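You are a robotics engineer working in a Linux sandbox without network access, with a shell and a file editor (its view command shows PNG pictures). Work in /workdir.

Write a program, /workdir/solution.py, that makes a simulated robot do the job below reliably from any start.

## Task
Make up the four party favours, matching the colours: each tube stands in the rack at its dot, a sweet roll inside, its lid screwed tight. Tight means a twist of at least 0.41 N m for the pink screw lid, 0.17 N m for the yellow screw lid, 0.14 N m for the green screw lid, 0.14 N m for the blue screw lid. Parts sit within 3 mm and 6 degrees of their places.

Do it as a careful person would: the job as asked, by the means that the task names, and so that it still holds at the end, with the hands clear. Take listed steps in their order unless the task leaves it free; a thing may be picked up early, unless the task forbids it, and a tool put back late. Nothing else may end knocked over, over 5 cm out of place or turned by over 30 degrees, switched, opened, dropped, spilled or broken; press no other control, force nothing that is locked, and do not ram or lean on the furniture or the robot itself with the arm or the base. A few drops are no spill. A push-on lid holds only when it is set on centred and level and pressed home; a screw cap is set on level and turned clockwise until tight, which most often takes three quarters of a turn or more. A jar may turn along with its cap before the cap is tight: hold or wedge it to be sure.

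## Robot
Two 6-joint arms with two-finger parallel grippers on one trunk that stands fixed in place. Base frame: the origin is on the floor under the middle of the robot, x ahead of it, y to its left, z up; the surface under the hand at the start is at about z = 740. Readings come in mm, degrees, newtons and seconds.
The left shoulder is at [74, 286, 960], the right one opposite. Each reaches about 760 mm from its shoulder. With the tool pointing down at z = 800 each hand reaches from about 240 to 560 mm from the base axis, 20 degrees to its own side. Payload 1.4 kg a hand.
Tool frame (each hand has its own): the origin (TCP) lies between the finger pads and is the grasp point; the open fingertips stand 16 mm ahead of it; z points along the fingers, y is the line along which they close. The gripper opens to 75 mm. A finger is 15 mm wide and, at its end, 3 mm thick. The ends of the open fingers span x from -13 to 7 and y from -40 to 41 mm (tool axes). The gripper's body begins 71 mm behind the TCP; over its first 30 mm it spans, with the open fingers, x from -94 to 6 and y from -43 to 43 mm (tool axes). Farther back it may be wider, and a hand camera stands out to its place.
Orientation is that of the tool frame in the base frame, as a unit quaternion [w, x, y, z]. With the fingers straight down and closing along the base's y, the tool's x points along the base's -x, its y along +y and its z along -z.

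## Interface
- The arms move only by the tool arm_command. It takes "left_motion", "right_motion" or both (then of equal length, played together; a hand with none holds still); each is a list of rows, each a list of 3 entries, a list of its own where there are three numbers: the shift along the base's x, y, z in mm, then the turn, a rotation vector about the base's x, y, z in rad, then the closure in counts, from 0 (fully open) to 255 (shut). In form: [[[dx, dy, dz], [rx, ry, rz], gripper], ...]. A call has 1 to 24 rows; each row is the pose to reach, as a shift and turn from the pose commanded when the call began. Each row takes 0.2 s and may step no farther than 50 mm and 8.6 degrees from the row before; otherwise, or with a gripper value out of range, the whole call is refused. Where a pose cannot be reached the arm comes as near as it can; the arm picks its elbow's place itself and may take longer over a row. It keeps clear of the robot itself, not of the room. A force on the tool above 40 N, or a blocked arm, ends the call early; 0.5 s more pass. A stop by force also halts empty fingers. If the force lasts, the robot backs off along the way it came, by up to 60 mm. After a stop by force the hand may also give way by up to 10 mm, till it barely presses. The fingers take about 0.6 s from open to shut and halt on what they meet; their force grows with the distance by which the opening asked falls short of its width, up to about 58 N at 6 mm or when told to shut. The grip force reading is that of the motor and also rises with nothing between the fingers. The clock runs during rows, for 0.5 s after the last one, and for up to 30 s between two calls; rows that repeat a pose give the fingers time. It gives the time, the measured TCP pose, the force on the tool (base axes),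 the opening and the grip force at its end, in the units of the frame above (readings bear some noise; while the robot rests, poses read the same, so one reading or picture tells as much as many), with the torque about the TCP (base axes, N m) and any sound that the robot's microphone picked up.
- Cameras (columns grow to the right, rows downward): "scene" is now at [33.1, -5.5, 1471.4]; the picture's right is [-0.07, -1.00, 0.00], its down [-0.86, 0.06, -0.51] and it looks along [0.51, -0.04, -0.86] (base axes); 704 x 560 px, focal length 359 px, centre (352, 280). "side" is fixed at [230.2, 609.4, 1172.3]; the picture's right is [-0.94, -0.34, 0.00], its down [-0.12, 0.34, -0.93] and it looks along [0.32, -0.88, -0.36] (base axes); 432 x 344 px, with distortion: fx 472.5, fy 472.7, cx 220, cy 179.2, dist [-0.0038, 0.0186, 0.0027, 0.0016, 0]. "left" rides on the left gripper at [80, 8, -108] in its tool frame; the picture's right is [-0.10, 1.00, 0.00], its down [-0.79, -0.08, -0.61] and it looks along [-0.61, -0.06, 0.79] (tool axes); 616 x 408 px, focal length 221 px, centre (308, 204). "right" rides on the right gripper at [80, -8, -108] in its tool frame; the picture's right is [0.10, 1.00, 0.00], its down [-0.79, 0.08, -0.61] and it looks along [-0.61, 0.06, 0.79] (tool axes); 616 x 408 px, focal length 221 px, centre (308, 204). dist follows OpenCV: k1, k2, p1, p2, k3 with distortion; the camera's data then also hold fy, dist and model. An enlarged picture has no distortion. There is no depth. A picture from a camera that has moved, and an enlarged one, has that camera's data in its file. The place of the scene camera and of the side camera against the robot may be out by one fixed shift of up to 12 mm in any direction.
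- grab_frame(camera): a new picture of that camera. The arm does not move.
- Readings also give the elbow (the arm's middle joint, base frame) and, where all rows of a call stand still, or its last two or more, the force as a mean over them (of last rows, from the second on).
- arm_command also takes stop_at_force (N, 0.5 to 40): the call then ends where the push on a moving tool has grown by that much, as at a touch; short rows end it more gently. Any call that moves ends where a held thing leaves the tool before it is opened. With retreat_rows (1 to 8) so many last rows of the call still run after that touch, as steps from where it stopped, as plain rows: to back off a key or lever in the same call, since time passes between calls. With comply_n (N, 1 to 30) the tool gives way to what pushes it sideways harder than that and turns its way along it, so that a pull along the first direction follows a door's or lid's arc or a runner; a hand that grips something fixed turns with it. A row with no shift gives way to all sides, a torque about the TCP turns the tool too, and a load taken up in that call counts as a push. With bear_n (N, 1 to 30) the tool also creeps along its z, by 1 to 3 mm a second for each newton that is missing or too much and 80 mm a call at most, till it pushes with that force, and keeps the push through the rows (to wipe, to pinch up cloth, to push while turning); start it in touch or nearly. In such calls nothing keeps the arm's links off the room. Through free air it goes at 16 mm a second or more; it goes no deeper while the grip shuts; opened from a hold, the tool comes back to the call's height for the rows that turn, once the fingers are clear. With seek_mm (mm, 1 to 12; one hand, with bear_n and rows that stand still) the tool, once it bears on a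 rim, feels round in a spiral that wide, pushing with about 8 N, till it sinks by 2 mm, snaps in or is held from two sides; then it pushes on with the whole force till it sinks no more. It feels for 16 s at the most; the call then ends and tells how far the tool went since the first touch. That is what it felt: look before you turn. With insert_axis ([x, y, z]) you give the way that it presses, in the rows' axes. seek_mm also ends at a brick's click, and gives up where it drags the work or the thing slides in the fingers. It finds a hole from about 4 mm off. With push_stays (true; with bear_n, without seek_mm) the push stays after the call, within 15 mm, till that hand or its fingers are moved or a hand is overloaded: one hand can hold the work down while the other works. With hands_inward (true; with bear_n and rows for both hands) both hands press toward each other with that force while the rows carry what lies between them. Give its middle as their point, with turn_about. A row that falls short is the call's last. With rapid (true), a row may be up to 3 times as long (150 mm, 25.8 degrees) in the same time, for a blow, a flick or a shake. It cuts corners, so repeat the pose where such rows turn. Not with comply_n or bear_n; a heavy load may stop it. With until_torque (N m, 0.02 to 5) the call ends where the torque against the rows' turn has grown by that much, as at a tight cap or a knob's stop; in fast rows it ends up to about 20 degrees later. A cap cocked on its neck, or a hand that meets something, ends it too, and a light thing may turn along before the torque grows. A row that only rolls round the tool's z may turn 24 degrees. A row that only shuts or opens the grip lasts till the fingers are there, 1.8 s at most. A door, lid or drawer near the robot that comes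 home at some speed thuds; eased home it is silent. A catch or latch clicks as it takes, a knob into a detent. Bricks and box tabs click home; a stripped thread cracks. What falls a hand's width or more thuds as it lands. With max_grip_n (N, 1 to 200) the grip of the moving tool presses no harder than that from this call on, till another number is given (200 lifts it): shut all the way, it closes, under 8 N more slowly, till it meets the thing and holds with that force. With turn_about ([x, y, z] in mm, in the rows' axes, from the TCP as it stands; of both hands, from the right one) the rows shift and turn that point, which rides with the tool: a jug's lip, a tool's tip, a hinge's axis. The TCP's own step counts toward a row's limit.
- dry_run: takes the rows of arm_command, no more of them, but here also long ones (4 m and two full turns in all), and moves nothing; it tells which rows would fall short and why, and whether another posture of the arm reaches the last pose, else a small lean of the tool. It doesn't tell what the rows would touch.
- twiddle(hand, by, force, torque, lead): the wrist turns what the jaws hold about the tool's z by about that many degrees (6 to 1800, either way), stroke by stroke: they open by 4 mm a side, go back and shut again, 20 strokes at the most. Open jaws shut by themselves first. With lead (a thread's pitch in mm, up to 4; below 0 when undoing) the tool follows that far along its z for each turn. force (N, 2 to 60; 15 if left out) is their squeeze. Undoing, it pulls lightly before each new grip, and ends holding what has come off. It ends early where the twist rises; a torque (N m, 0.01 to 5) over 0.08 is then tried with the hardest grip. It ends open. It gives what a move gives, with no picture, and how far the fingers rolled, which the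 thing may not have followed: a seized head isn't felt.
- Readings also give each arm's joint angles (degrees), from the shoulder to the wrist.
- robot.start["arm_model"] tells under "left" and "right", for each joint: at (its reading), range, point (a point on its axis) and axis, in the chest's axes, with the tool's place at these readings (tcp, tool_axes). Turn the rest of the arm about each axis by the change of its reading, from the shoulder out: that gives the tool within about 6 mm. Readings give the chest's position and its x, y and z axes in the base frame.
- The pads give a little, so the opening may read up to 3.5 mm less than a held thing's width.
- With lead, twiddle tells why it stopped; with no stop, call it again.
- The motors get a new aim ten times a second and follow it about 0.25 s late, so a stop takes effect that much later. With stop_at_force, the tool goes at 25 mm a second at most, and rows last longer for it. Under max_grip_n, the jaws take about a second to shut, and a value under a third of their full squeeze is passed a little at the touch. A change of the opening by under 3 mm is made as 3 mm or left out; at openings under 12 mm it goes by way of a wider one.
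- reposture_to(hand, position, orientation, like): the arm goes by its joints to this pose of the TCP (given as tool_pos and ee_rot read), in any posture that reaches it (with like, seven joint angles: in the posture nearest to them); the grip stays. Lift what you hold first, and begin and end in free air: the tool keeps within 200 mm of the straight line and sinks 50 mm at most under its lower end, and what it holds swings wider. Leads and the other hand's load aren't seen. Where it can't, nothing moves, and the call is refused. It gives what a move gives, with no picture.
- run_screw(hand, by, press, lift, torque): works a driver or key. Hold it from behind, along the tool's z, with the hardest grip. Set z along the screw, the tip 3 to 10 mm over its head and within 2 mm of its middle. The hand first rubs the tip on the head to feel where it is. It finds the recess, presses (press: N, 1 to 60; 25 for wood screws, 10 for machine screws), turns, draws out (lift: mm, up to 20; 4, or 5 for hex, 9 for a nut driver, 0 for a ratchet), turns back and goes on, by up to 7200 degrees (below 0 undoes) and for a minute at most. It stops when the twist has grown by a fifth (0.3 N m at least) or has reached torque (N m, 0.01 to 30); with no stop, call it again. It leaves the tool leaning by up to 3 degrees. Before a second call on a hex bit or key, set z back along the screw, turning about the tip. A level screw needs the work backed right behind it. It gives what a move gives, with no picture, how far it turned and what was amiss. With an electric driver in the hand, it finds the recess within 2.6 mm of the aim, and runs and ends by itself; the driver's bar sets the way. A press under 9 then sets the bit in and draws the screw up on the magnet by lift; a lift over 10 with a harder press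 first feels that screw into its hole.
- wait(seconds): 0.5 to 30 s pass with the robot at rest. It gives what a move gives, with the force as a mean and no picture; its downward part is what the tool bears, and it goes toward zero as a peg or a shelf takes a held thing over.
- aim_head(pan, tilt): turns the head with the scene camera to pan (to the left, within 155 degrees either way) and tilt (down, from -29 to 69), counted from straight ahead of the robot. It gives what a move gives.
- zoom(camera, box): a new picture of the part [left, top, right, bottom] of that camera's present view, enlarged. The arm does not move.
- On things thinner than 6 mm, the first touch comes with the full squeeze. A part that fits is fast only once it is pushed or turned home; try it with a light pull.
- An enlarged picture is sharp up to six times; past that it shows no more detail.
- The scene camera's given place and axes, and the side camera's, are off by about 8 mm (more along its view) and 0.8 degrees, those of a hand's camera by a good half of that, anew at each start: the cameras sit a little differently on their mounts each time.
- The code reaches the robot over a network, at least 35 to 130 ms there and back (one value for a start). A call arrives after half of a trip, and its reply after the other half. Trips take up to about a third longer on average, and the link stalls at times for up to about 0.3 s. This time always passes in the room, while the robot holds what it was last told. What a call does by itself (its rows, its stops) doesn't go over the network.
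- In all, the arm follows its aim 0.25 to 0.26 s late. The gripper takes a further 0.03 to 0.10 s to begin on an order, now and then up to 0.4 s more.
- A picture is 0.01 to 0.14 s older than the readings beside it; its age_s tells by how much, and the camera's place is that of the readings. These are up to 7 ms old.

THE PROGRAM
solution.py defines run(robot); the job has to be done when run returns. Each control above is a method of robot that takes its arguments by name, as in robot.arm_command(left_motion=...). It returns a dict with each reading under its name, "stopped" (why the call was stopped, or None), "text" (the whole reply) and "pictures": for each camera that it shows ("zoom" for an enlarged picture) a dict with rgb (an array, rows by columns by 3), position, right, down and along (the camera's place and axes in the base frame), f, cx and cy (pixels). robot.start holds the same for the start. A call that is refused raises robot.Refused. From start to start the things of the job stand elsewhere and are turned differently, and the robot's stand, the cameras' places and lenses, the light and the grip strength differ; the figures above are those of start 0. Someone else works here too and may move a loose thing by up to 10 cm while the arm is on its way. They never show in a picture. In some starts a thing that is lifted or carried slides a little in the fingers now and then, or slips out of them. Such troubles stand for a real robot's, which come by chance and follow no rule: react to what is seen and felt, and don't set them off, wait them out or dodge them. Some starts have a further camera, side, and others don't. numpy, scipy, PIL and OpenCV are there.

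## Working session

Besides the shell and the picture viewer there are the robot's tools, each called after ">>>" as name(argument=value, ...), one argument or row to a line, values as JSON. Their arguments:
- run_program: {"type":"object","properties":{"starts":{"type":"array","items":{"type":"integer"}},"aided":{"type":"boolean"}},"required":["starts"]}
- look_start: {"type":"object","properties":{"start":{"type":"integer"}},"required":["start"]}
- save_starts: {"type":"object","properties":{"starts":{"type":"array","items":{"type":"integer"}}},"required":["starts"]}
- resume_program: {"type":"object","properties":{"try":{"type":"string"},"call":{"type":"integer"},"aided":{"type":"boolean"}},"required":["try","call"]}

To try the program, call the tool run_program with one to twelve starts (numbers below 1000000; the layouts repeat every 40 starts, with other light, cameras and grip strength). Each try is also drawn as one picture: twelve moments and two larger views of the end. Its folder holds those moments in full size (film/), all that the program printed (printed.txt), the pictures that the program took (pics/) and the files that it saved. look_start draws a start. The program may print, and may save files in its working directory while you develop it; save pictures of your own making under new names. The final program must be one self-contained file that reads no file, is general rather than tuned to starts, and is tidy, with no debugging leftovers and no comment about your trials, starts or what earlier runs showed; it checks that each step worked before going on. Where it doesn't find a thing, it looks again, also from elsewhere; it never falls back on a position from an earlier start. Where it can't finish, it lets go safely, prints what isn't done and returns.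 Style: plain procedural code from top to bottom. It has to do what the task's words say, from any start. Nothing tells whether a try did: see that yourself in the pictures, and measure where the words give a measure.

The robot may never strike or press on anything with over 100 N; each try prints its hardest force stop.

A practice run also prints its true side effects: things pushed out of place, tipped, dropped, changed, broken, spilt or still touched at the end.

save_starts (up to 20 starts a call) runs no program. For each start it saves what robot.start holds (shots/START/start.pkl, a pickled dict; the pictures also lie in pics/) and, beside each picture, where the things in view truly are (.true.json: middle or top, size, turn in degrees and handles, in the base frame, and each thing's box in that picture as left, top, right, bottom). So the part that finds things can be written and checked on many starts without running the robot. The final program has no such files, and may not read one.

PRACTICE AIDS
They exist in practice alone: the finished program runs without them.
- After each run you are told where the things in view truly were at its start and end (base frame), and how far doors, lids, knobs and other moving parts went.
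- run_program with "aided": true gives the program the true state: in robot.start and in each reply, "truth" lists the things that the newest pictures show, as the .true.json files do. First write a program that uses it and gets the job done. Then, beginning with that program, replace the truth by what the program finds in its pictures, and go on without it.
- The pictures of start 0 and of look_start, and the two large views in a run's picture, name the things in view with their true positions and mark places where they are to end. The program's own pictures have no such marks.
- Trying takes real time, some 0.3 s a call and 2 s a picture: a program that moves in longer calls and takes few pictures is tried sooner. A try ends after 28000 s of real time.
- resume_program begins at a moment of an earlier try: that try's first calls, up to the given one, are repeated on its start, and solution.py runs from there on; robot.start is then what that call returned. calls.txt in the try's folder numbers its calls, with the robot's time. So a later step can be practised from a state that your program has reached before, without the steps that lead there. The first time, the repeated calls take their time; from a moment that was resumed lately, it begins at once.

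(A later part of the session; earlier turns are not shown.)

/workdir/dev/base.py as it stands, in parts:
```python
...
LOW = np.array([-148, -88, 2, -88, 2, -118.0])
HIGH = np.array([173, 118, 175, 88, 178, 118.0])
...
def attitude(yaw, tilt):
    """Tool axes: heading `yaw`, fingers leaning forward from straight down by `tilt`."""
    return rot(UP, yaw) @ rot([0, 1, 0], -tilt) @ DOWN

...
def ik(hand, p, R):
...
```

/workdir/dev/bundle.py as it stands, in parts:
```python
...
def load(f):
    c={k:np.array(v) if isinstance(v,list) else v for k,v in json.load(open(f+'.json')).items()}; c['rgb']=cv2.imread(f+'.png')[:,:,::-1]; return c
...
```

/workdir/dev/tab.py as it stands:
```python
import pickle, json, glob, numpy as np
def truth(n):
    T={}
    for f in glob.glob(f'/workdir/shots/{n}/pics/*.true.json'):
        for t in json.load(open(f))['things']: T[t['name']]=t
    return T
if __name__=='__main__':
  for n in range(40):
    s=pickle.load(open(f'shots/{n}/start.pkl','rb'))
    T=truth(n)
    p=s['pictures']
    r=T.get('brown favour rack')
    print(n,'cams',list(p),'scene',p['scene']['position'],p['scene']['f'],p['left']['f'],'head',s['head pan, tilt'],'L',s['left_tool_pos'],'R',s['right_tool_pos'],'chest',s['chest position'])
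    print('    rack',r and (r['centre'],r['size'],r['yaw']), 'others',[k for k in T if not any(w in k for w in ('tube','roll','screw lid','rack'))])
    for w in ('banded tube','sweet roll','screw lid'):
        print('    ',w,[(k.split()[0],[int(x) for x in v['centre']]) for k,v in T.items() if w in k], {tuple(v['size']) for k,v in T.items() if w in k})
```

View /workdir/dev/m.png

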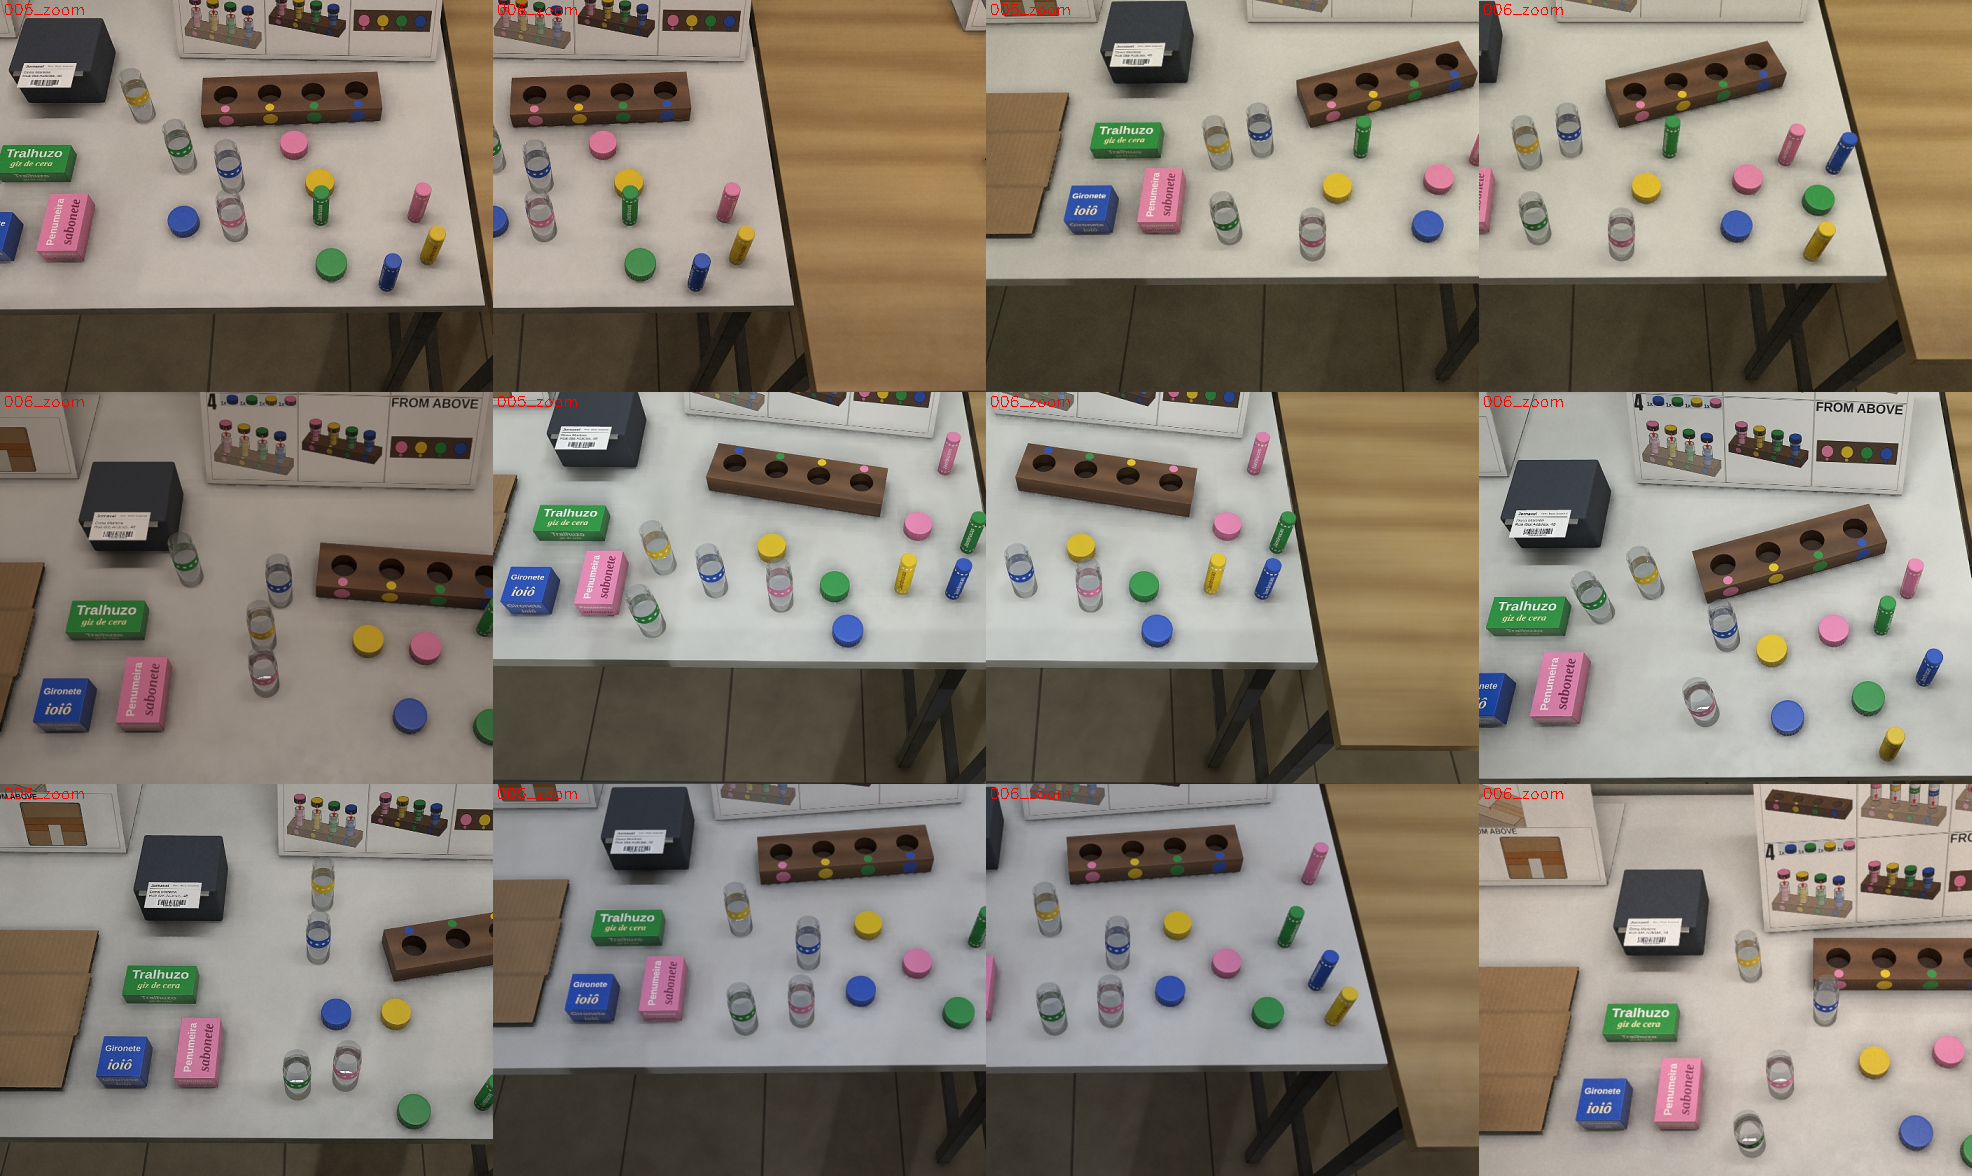

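```bash
cd /workdir && cut -c1-230 runs/011_start0/printed.txt | tail -48; cut -c1-230 runs/010_start0/printed.txt | tail -22
```

```text
relieve 117.5 r [337.5  40.7 838. ] [-1.2 -1.2] j6 84.6 F [3.8, 3.4, 4.7] T [-0.01, 0.08, 0.05] gap 40.0 40.4 
 118.8 r [339.3  41.8 893.9] [-0.7 -1.2] j6 84.9 F [0.2, 0.3, -1.7] T [0.04, 0.02, 0.01] gap 40.0 40.5 
 123.0 r [321.2 -90.1 931.2] [-1.6  0.3] j6 -19.3 F [2.3, 2.5, -0.6] T [0.06, 0.0, 0.01] gap 40.0 40.3 
 124.3 r [319.6 -91.2 989.1] [-1.6  0.3] j6 -19.4 F [-0.5, -0.6, -2.1] T [-0.05, -0.06, 0.02] gap 40.0 41.1 
  REL 17.0 lid [318.0, -88.0, 977.0] -8.0 1 tube [318.0, -88.0, 937.0] -25.0 1 roll [317.0, -86.0, 934.0]
 127.1 l [300.8 198.4 999.2] [ 17.  -10.4] j6 -7.4 F [-0.4, 0.3, 0.9] T [-0.02, 0.04, 0.01] gap 75.1 0.0 
mount left [ 5.08  0.6  -0.89  0.08  0.08 -0.05] 0.8513513513513513
[ 56.47  21.25 144.78 -71.03  90.47   0.04] [ 56.64   7.48 163.17 -75.65  90.64   0.06]
 130.5 l [264.2  -7.  966. ] [ 32.3 -47. ] j6 0.3 F [0.5, 1.2, 2.2] T [0.01, 0.08, -0.04] gap 75.1 0.2 
 131.8 l [280.9 -31.1 924.1] [ 31.9 -47.4] j6 0.0 F [-1.6, 1.1, 1.4] T [0.02, 0.02, 0.01] gap 75.1 0.1 
  see tube green match 0.78 q 0.86 [315.41 -89.73 905.1 ] lean [3.35 3.5 ] in tool [12.91 -4.11 69.32] [-56.77   4.79]
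 133.1 l [303.5 -67.4 932.8] [ 31.7 -47.6] j6 4.5 F [-1.3, 2.0, 1.6] T [-0.01, -0.01, -0.01] gap 75.1 0.1 
  see tube green match 0.79 q 0.86 [314.36 -89.75 904.25] lean [3.52 3.32] in tool [27.02 -1.22 26.47] [-57.11   0.26]
 134.2 l [316.4 -88.7 928.5] [ 31.6 -47.6] j6 4.7 F [-0.4, 0.4, 2.3] T [0.03, 0.0, -0.01] gap 75.1 0.1 
  see tube green match 0.36 q 0.50 [312.93 -89.76 903.59] lean [3.88 2.98] in tool [25.12 -1.41  0.7 ] [-57.13   0.18]
  REL 17.0 lid [319.0, -88.0, 978.0] -8.0 1 tube [319.0, -87.0, 938.0] -25.0 1 roll [317.0, -85.0, 935.0]
hold 136.5 l [316.  -89.  926.4] [ 31.5 -47.6] j6 6.4 F [0.6, 1.5, -0.1] T [-0.59, 0.01, -0.17] gap 33.1 35.2  ('left_mean force', [-0.19, 1.09, 0.23]) ('right_mean force', [-0.77, -1.54, -0.33])
  REL 18.0 lid [319.0, -89.0, 978.0] -7.0 2 tube [319.0, -87.0, 938.0] -25.0 2 roll [318.0, -85.0, 935.0]
turn 137.9 r [318.9 -93.7 990.9] [-2.5 -0.2] j6 -18.0 F [-3.8, -3.4, -1.1] T [0.41, -0.3, 0.84] gap 40.0 40.0  ('left_mean force', [1.77, 1.56, 0.61]) ('right_mean force', [-4.11, -3.82, -1.31])
    L [-0.53, 0.42, -0.75] [2.3, 1.7, -0.2]
  REL 18.0 lid [316.0, -90.0, 979.0] -9.0 1 tube [316.0, -89.0, 940.0] -27.0 1 roll [315.0, -87.0, 937.0]
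turn 139.8 r [318.  -92.5 990.7] [-2.2 -0.4] j6 -8.3 F [-2.1, -2.4, -0.6] T [0.11, 0.1, 0.24] gap 40.0 40.7  ('left_mean force', [0.31, 0.95, 0.22]) ('right_mean force', [-0.61, -1.96, -0.49])
    L [-0.15, -0.07, -0.23] [0.3, 1.3, 0.8]
  REL 10.0 lid [317.0, -90.0, 978.0] -20.0 1 tube [317.0, -89.0, 939.0] -30.0 1 roll [316.0, -87.0, 936.0]
turn 141.2 r [318.1 -92.7 991. ] [-2.3 -0.5] j6 -2.4 F [-2.3, -2.1, -0.1] T [0.1, 0.13, 0.25] gap 40.0 40.8  ('left_mean force', [-0.02, 0.96, 0.11]) ('right_mean force', [-0.82, -2.15, -0.05])
    L [-0.16, -0.14, -0.26] [-0.3, 0.2, -0.8]
  REL 3.0 lid [317.0, -90.0, 979.0] -27.0 1 tube [317.0, -89.0, 939.0] -30.0 1 roll [316.0, -87.0, 936.0]
turn 142.6 r [317.3 -93.7 991.1] [-2.6 -0.6] j6 2.0 F [-1.1, -1.3, -1.3] T [0.09, 0.03, 0.61] gap 40.0 40.7  ('left_mean force', [0.83, 1.24, 0.19]) ('right_mean force', [-1.47, -0.71, -0.74])
    L [-0.13, -0.02, -0.54] [0.0, 1.3, -0.1]
  REL 0.0 lid [315.0, -90.0, 979.0] -32.0 1 tube [316.0, -90.0, 939.0] -32.0 1 roll [315.0, -88.0, 936.0]
turn 144.0 r [316.  -92.6 990.8] [-3.  -0.4] j6 9.0 F [1.0, 2.3, 1.2] T [0.05, 0.07, 0.5] gap 40.0 40.1  ('left_mean force', [0.89, 0.43, 0.33]) ('right_mean force', [1.83, 2.05, 1.82])
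    L [-0.12, -0.02, -0.5] [1.0, 0.3, 0.4]
  REL 0.0 lid [314.0, -89.0, 978.0] -40.0 1 tube [314.0, -88.0, 939.0] -40.0 1 roll [313.0, -86.0, 936.0]
turn 145.4 r [314.4 -90.8 990.7] [-2.9  0.1] j6 16.1 F [2.1, 2.9, 1.9] T [0.02, 0.17, 0.39] gap 40.0 40.4  ('left_mean force', [1.16, 0.22, 0.11]) ('right_mean force', [-0.84, 1.88, 0.04])
    L [-0.07, -0.13, -0.35] [0.6, 0.0, -0.2]
  REL 0.0 lid [313.0, -87.0, 978.0] -47.0 1 tube [313.0, -86.0, 939.0] -47.0 1 roll [313.0, -84.0, 936.0]
turn 146.8 r [314.5 -88.6 991.1] [-3.3  0.3] j6 22.7 F [-3.5, 0.9, -0.4] T [0.05, 0.03, 0.38] gap 40.0 40.6  ('left_mean force', [1.21, 0.03, -0.15]) ('right_mean force', [-2.57, 0.8, -0.84])
    L [0.05, 0.04, -0.39] [0.9, 0.0, -0.2]
  REL 0.0 lid [313.0, -85.0, 978.0] -55.0 1 tube [313.0, -84.0, 939.0] -55.0 1 roll [313.0, -82.0, 936.0]
turn 148.2 r [314.8 -89.  991.2] [-3.5  0.3] j6 28.1 F [0.0, 2.5, 0.5] T [0.09, 0.05, 0.5] gap 40.0 40.3  ('left_mean force', [0.95, -0.26, -0.1]) ('right_mean force', [-0.25, 2.55, 0.66])
    L [-0.02, 0.01, -0.42] [0.8, -0.6, 0.0]
  REL 0.0 lid [314.0, -85.0, 978.0] -61.0 1 tube [314.0, -85.0, 939.0] -61.0 1 roll [313.0, -82.0, 936.0]
turn 149.6 r [313.4 -88.1 991.4] [-3.7  0.3] j6 34.2 F [-0.4, 2.2, 0.5] T [0.17, 0.03, 0.45] gap 40.0 40.6  ('left_mean force', [1.55, -0.45, 0.22]) ('right_mean force', [-0.64, 2.93, 0.2])
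    L [-0.06, 0.12, -0.47] [1.8, -0.4, 0.4]
  REL 0.0 lid [312.0, -84.0, 979.0] -67.0 1 tube [312.0, -84.0, 939.0] -67.0 1 roll [312.0, -81.0, 936.0]
turn 151.5 r [313.1 -85.9 992.5] [-4.   0.4] j6 42.1 F [-0.5, 2.3, 1.0] T [0.19, 0.07, 0.28] gap 40.0 40.3  ('left_mean force', [1.69, -0.89, -1.48]) ('right_mean force', [-1.62, 2.11, 0.23])
    L [-0.09, 0.0, -0.24] [1.3, -1.0, -1.6]
  REL 0.0 lid [312.0, -82.0, 980.0] -76.0 1 tube [312.0, -82.0, 940.0] -76.0 1 roll [312.0, -79.0, 937.0]
still 97.4 r [337.4  38.  836.1] [-2.6  0.8] j6 83.4 F [1.6, -0.5, 15.5] T [-0.34, 0.01, 0.04] gap 40.0 27.8  ('left_mean force', [-0.11, 0.07, -0.2]) ('right_mean force', [1.92, -0.16, 15.67])
up2 98.4 r [337.7  37.9 836.4] [-2.5  0.9] j6 83.4 F [-1.9, -1.8, 13.5] T [-0.27, 0.03, 0.04] gap 40.0 27.6 
open 99.9 r [337.3  37.8 837.3] [-2.7  1.1] j6 83.3 F [0.1, -0.2, 1.0] T [-0.06, -0.02, 0.02] gap 51.9 0.1  ('left_mean force', [-0.14, -0.28, 0.12]) ('right_mean force', [0.05, -0.15, 1.07])
up2 100.9 r [340.9  38.7 830.6] [-1.4  0.6] j6 84.0 F [2.6, 2.3, -0.4] T [0.03, 0.06, 0.02] gap 51.9 0.0 
back 103.4 r [341.3  39.1 831.1] [-1.4  0.8] j6 -0.3 F [-0.2, -1.9, -0.3] T [0.02, -0.04, -0.02] gap 51.9 0.1 
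back 106.0 r [340.8  38.9 829.9] [-1.5  0.5] j6 -84.6 F [-2.9, -3.8, -0.8] T [0.05, 0.01, -0.06] gap 51.9 0.1 
  see lid green match 0.86 q 0.59 [339.74  40.59 817.33] lean [ 1.78 -0.43] in tool [-1.56 -0.74 12.61] [ 0.13 -0.26]
 107.0 r [340.9  40.8 836.3] [-1.5  0.7] j6 -84.6 F [0.7, -0.3, -1.4] T [0.01, 0.0, 0.01] gap 51.9 0.1 
grip 108.6 r [341.3  41.6 838.2] [-1.5  0.7] j6 -84.6 F [0.6, 1.0, -0.8] T [0.0, -0.04, 0.0] gap 40.0 40.8  ('left_mean force', [-0.11, 0.06, 0.02]) ('right_mean force', [-0.25, -1.15, -0.33])
  REL 38.0 lid [340.0, 41.0, 826.0] 72.0 0 tube [340.0, 41.0, 786.0] 34.0 0 roll [338.0, 41.0, 783.0]
turn 110.0 r [340.3  38.  834.2] [-1. -0.] j6 -55.8 F [-3.0, -0.9, 18.3] T [0.28, 0.24, 0.04] gap 40.0 40.7 
  REL 23.0 lid [338.0, 41.0, 825.0] 43.0 1 tube [338.0, 40.0, 785.0] 20.0 0 roll [336.0, 41.0, 782.0]
turn 111.2 r [337.4  37.1 834.2] [-1.3  0.1] j6 -27.9 F [-3.4, 0.1, 20.4] T [0.02, -0.07, 0.06] gap 40.0 41.0 
  REL 21.0 lid [335.0, 41.0, 825.0] 13.0 0 tube [335.0, 41.0, 785.0] -8.0 0 roll [333.0, 42.0, 782.0]
turn 112.4 r [336.3  35.8 835.1] [-1.3 -0.2] j6 -0.8 F [1.6, 4.2, 21.4] T [-0.15, -0.06, 0.13] gap 40.0 40.6 
  REL 18.0 lid [335.0, 40.0, 825.0] -17.0 0 tube [335.0, 40.0, 785.0] -35.0 0 roll [334.0, 42.0, 782.0]
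turn 113.6 r [334.4  35.6 835.4] [-1.7 -0.7] j6 26.8 F [-1.1, -2.6, 19.4] T [0.11, -0.3, 0.12] gap 40.0 40.9 
  REL 18.0 lid [335.0, 39.0, 825.0] -47.0 0 tube [335.0, 39.0, 785.0] -65.0 0 roll [335.0, 41.0, 782.0]
turn 114.8 r [332.9  38.3 835.3] [-1.9 -0.7] j6 54.6 F [1.6, 0.3, 22.1] T [-0.21, -0.13, 0.19] gap 40.0 40.3 
  REL 17.0 lid [334.0, 41.0, 824.0] -77.0 0 tube [334.0, 41.0, 785.0] -94.0 0 roll [336.0, 43.0, 782.0]
turn 116.0 r [331.6  41.4 835.5] [-2.7 -0.6] j6 83.8 F [0.9, -1.6, 21.8] T [-0.06, -0.3, 0.08] gap 40.0 40.9 
  REL 17.0 lid [334.0, 43.0, 825.0] -107.0 0 tube [334.0, 43.0, 785.0] -124.0 0 roll [336.0, 44.0, 782.0]
```

```bash
cd /workdir && python3 - <<'E'
import pickle, numpy as np, sys
sys.path.insert(0,'dev')
from tab import truth
for n in range(0,40,3):
    s=pickle.load(open(f'shots/{n}/start.pkl','rb'))
    print(n,s['chest position'],s['chest axes'][0],s['left_tool_pos'],s['right_tool_pos'],s['head pan, tilt'],s['pictures']['scene']['rgb'].shape,s['pictures']['left']['rgb'].shape,s['pictures']['left']['f'],s['pictures']['right']['f'], {t['foot_top_z'][0] for k,t in truth(n).items() if 'roll' in k})
print(s['arm_model']['left'].keys(), [j['range'] for j in s['arm_model']['left']['joints']] if 'joints' in s['arm_model']['left'] else s['arm_model']['left'])
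print(s['text'][:1500])
exec(open('dev/base.py').read())
for z in (770,835,875,910,950):
    row=[]
    for tilt in (0,10,20,30,40,50,55,60,65,70,75,80):
        ok=[r for r in range(150,800,2) if (q:=ik('right',[60+r,-300,z],attitude(0,tilt))) is not None and (q>LOW+2).all() and (q<HIGH-2).all()]
        row.append('%d:%d-%d'%(tilt,ok[0],ok[-1]) if ok else '')
    print(z,*row)
far=[]
for n in range(40):
    r=truth(n)['brown favour rack']; y=math.radians(r['yaw'])
    far.append(int(max(min(math.hypot(r['centre'][0]+k*math.cos(y)-60,r['centre'][1]+k*math.sin(y)-s*300) for s in (1,-1)) for k in (-99,-33,33,99))))
print(sorted(far))
E
```

```text
0 [0.0, 0.1, 960.1] [1.0, -0.0002, 0.0] [267.9, 52.4, 968.5] [230.8, -492.1, 1029.8] [-3.9, 59.0] (560, 704, 3) (408, 616, 3) 220.8 220.8 {740.0}
3 [0.1, 0.1, 959.9] [1.0, -0.0002, 0.0] [322.0, 91.3, 968.5] [241.2, -482.8, 966.8] [-14.7, 58.5] (560, 704, 3) (408, 616, 3) 220.8 220.8 {740.0}
6 [-0.1, 0.1, 959.9] [1.0, -0.0002, 0.0] [281.4, 429.4, 1001.9] [234.4, -489.4, 986.6] [-1.5, 59.8] (560, 704, 3) (408, 616, 3) 220.8 220.8 {740.0}
9 [-0.0, 0.0, 959.9] [1.0, -0.0002, 0.0] [318.1, 100.9, 967.5] [241.9, -482.7, 967.2] [-9.6, 50.9] (560, 704, 3) (408, 616, 3) 220.8 220.8 {740.0}
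12 [-0.1, 0.1, 960.0] [1.0, -0.0002, 0.0] [300.2, 146.2, 967.5] [251.6, -106.2, 1015.8] [-5.7, 59.7] (560, 704, 3) (408, 616, 3) 220.8 220.8 {740.0}
15 [-0.1, -0.3, 960.3] [1.0, -0.0002, 0.0] [318.9, 98.4, 968.5] [241.1, -483.5, 967.8] [-3.5, 49.8] (560, 704, 3) (408, 616, 3) 220.8 220.8 {740.0}
18 [0.1, -0.2, 960.2] [1.0, -0.0002, 0.0] [310.3, 123.8, 967.4] [312.3, -118.9, 967.4] [5.0, 63.3] (560, 704, 3) (408, 616, 3) 220.8 220.8 {740.0}
21 [-0.0, -0.1, 959.9] [1.0, -0.0002, 0.0] [321.4, 92.9, 968.3] [320.8, -230.8, 968.3] [-2.9, 58.1] (560, 704, 3) (408, 616, 3) 220.8 220.8 {740.0}
24 [-0.0, 0.1, 960.1] [1.0, -0.0002, 0.0] [274.0, 1.6, 968.5] [291.2, -311.2, 968.3] [-24.2, 61.6] (560, 704, 3) (408, 616, 3) 220.8 220.8 {740.0}
27 [-0.1, -0.1, 960.1] [1.0, -0.0002, 0.0] [278.3, 435.1, 965.5] [238.8, -484.4, 1015.7] [-13.3, 57.7] (560, 704, 3) (408, 616, 3) 220.8 220.8 {740.0}
30 [-0.1, -0.1, 959.9] [1.0, -0.0002, 0.0] [313.1, 115.7, 967.3] [305.5, -135.4, 967.3] [2.4, 57.9] (560, 704, 3) (408, 616, 3) 220.8 220.8 {740.0}
33 [0.0, -0.0, 960.0] [1.0, -0.0002, 0.0] [305.0, 134.7, 967.5] [303.2, -140.1, 967.2] [2.3, 58.0] (560, 704, 3) (408, 616, 3) 220.8 220.8 {740.0}
36 [0.1, -0.2, 960.0] [1.0, -0.0002, 0.0] [266.2, 65.4, 968.3] [345.3, -298.0, 968.5] [-8.8, 58.0] (560, 704, 3) (408, 616, 3) 220.8 220.8 {740.0}
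39 [-0.1, -0.0, 959.9] [1.0, 0.0, 0.0] [292.1, 162.6, 1009.3] [271.0, -444.9, 967.7] [23.8, 67.1] (560, 704, 3) (408, 616, 3) 220.8 220.8 {740.0}
dict_keys(['at', 'range', 'point', 'axis', 'slides', 'tcp', 'tool_axes']) {'at': [26.57, 8.27, 0.0, 89.0, 82.73, 90.18, 26.39], 'range': [[-148.0, 173.0], [-88.0, 118.0], [0.0, 0.0], [2.0, 175.0], [-88.0, 88.0], [2.0, 178.0], [-118.0, 118.0]], 'point': [[60.0, 300.0, -40.9], [77.9, 291.0, 0.0], [77.9, 291.0, 0.0], [111.8, 274.1, 261.3], [336.0, 162.0, 289.8], [371.3, 144.3, 215.8], [336.0, 162.1, 180.5]], 'axis': [[0.0, 0.0, -1.0], [0.4473, 0.8944, 0.0], [0.0, 0.0, 0.0], [0.4473, 0.8944, 0.0], [0.4473, 0.8944, 0.0], [0.8944, -0.4473, 0.0], [-0.0014, -0.0028, 1.0]], 'slides': [False, False, False, False, False, False, False], 'tcp': [292.2, 162.6, 49.4], 'tool_axes': [[-1.0, 0.0031, -0.0014], [0.0031, 1.0, 0.0028], [0.0014, 0.0028, -1.0]]}
clock: 0.0
left_tool_pos: [292.1, 162.6, 1009.3]
left_ee_rot: [0.001, 0.002, 1.0, 0.002]
left_wrist_force: [-0.2, 0.5, -0.6]
left_wrist_torque: [-0.01, -0.02, 0.0]
left_finger_gap: 75.1
left_grasp_force: 0.1
left_joint angles: [26.6, 8.3, 0.0, 89.0, 82.7, 90.2, 26.4]
left_elbow: [112.0, 274.0, 1220.9]
right_tool_pos: [271.0, -444.9, 967.7]
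right_ee_rot: [0.001, 0.001, 1.0, -0.003]
right_wrist_force: [-0.4, -0.8, 0.6]
right_wrist_torque: [0.01, -0.01, 0.01]
right_finger_gap: 75.1
right_grasp_force: 0.1
right_joint angles: [-29.4, 4.5, 0.0, 102.8, 72.5, 90.3, -29.4]
right_elbow: [95.0, -320.0, 1222.8]
chest position: [-0.1, -0.0, 959.9]
chest axes: [[1.0, 0.0, 0.0], [0.0, 1.0, 0.0], [0.0, 0.0, 1.0]]
head pan, tilt: [23.8, 67.1]
770 0:150-488 10:150-530 20:150-574 30:194-616 40:240-656 50:276-692 55:292-706 60:308-720 65:358-732 70:410-742 75:458-748 80:504-754
835 0:150-478 10:150-520 20:150-562 30:150-606 40:190-648 50:254-688 55:280-704 60:302-720 65:318-734 70:332-746 75:380-756 80:444-762
875 0:150-462 10:150-508 20:150-552 30:150-596 40:150-640 50:152-680 55:238-700 60:276-716 65:302-732 70:324-744 75:340-756 80:368-764
910 0:150-442 10:150-496 20:150-540 30:150-584 40:150-630 50:150-672 55:158-692 60:180-710 65:260-726 70:300-740 75:326-754 80:344-764
950 0:150-410 10:150-472 20:150-522 30:150-568 40:150-614 50:150-660 55:150-680 60:160-700 65:182-718 70:202-734 75:274-748 80:316-758
[497, 497, 511, 525, 535, 537, 544, 548, 549, 558, 565, 573, 575, 581, 582, 588, 592, 593, 594, 594, 603, 610, 611, 611, 612, 612, 614, 623, 631, 632, 634, 638, 639, 640, 646, 648, 649, 650, 685, 697]
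```

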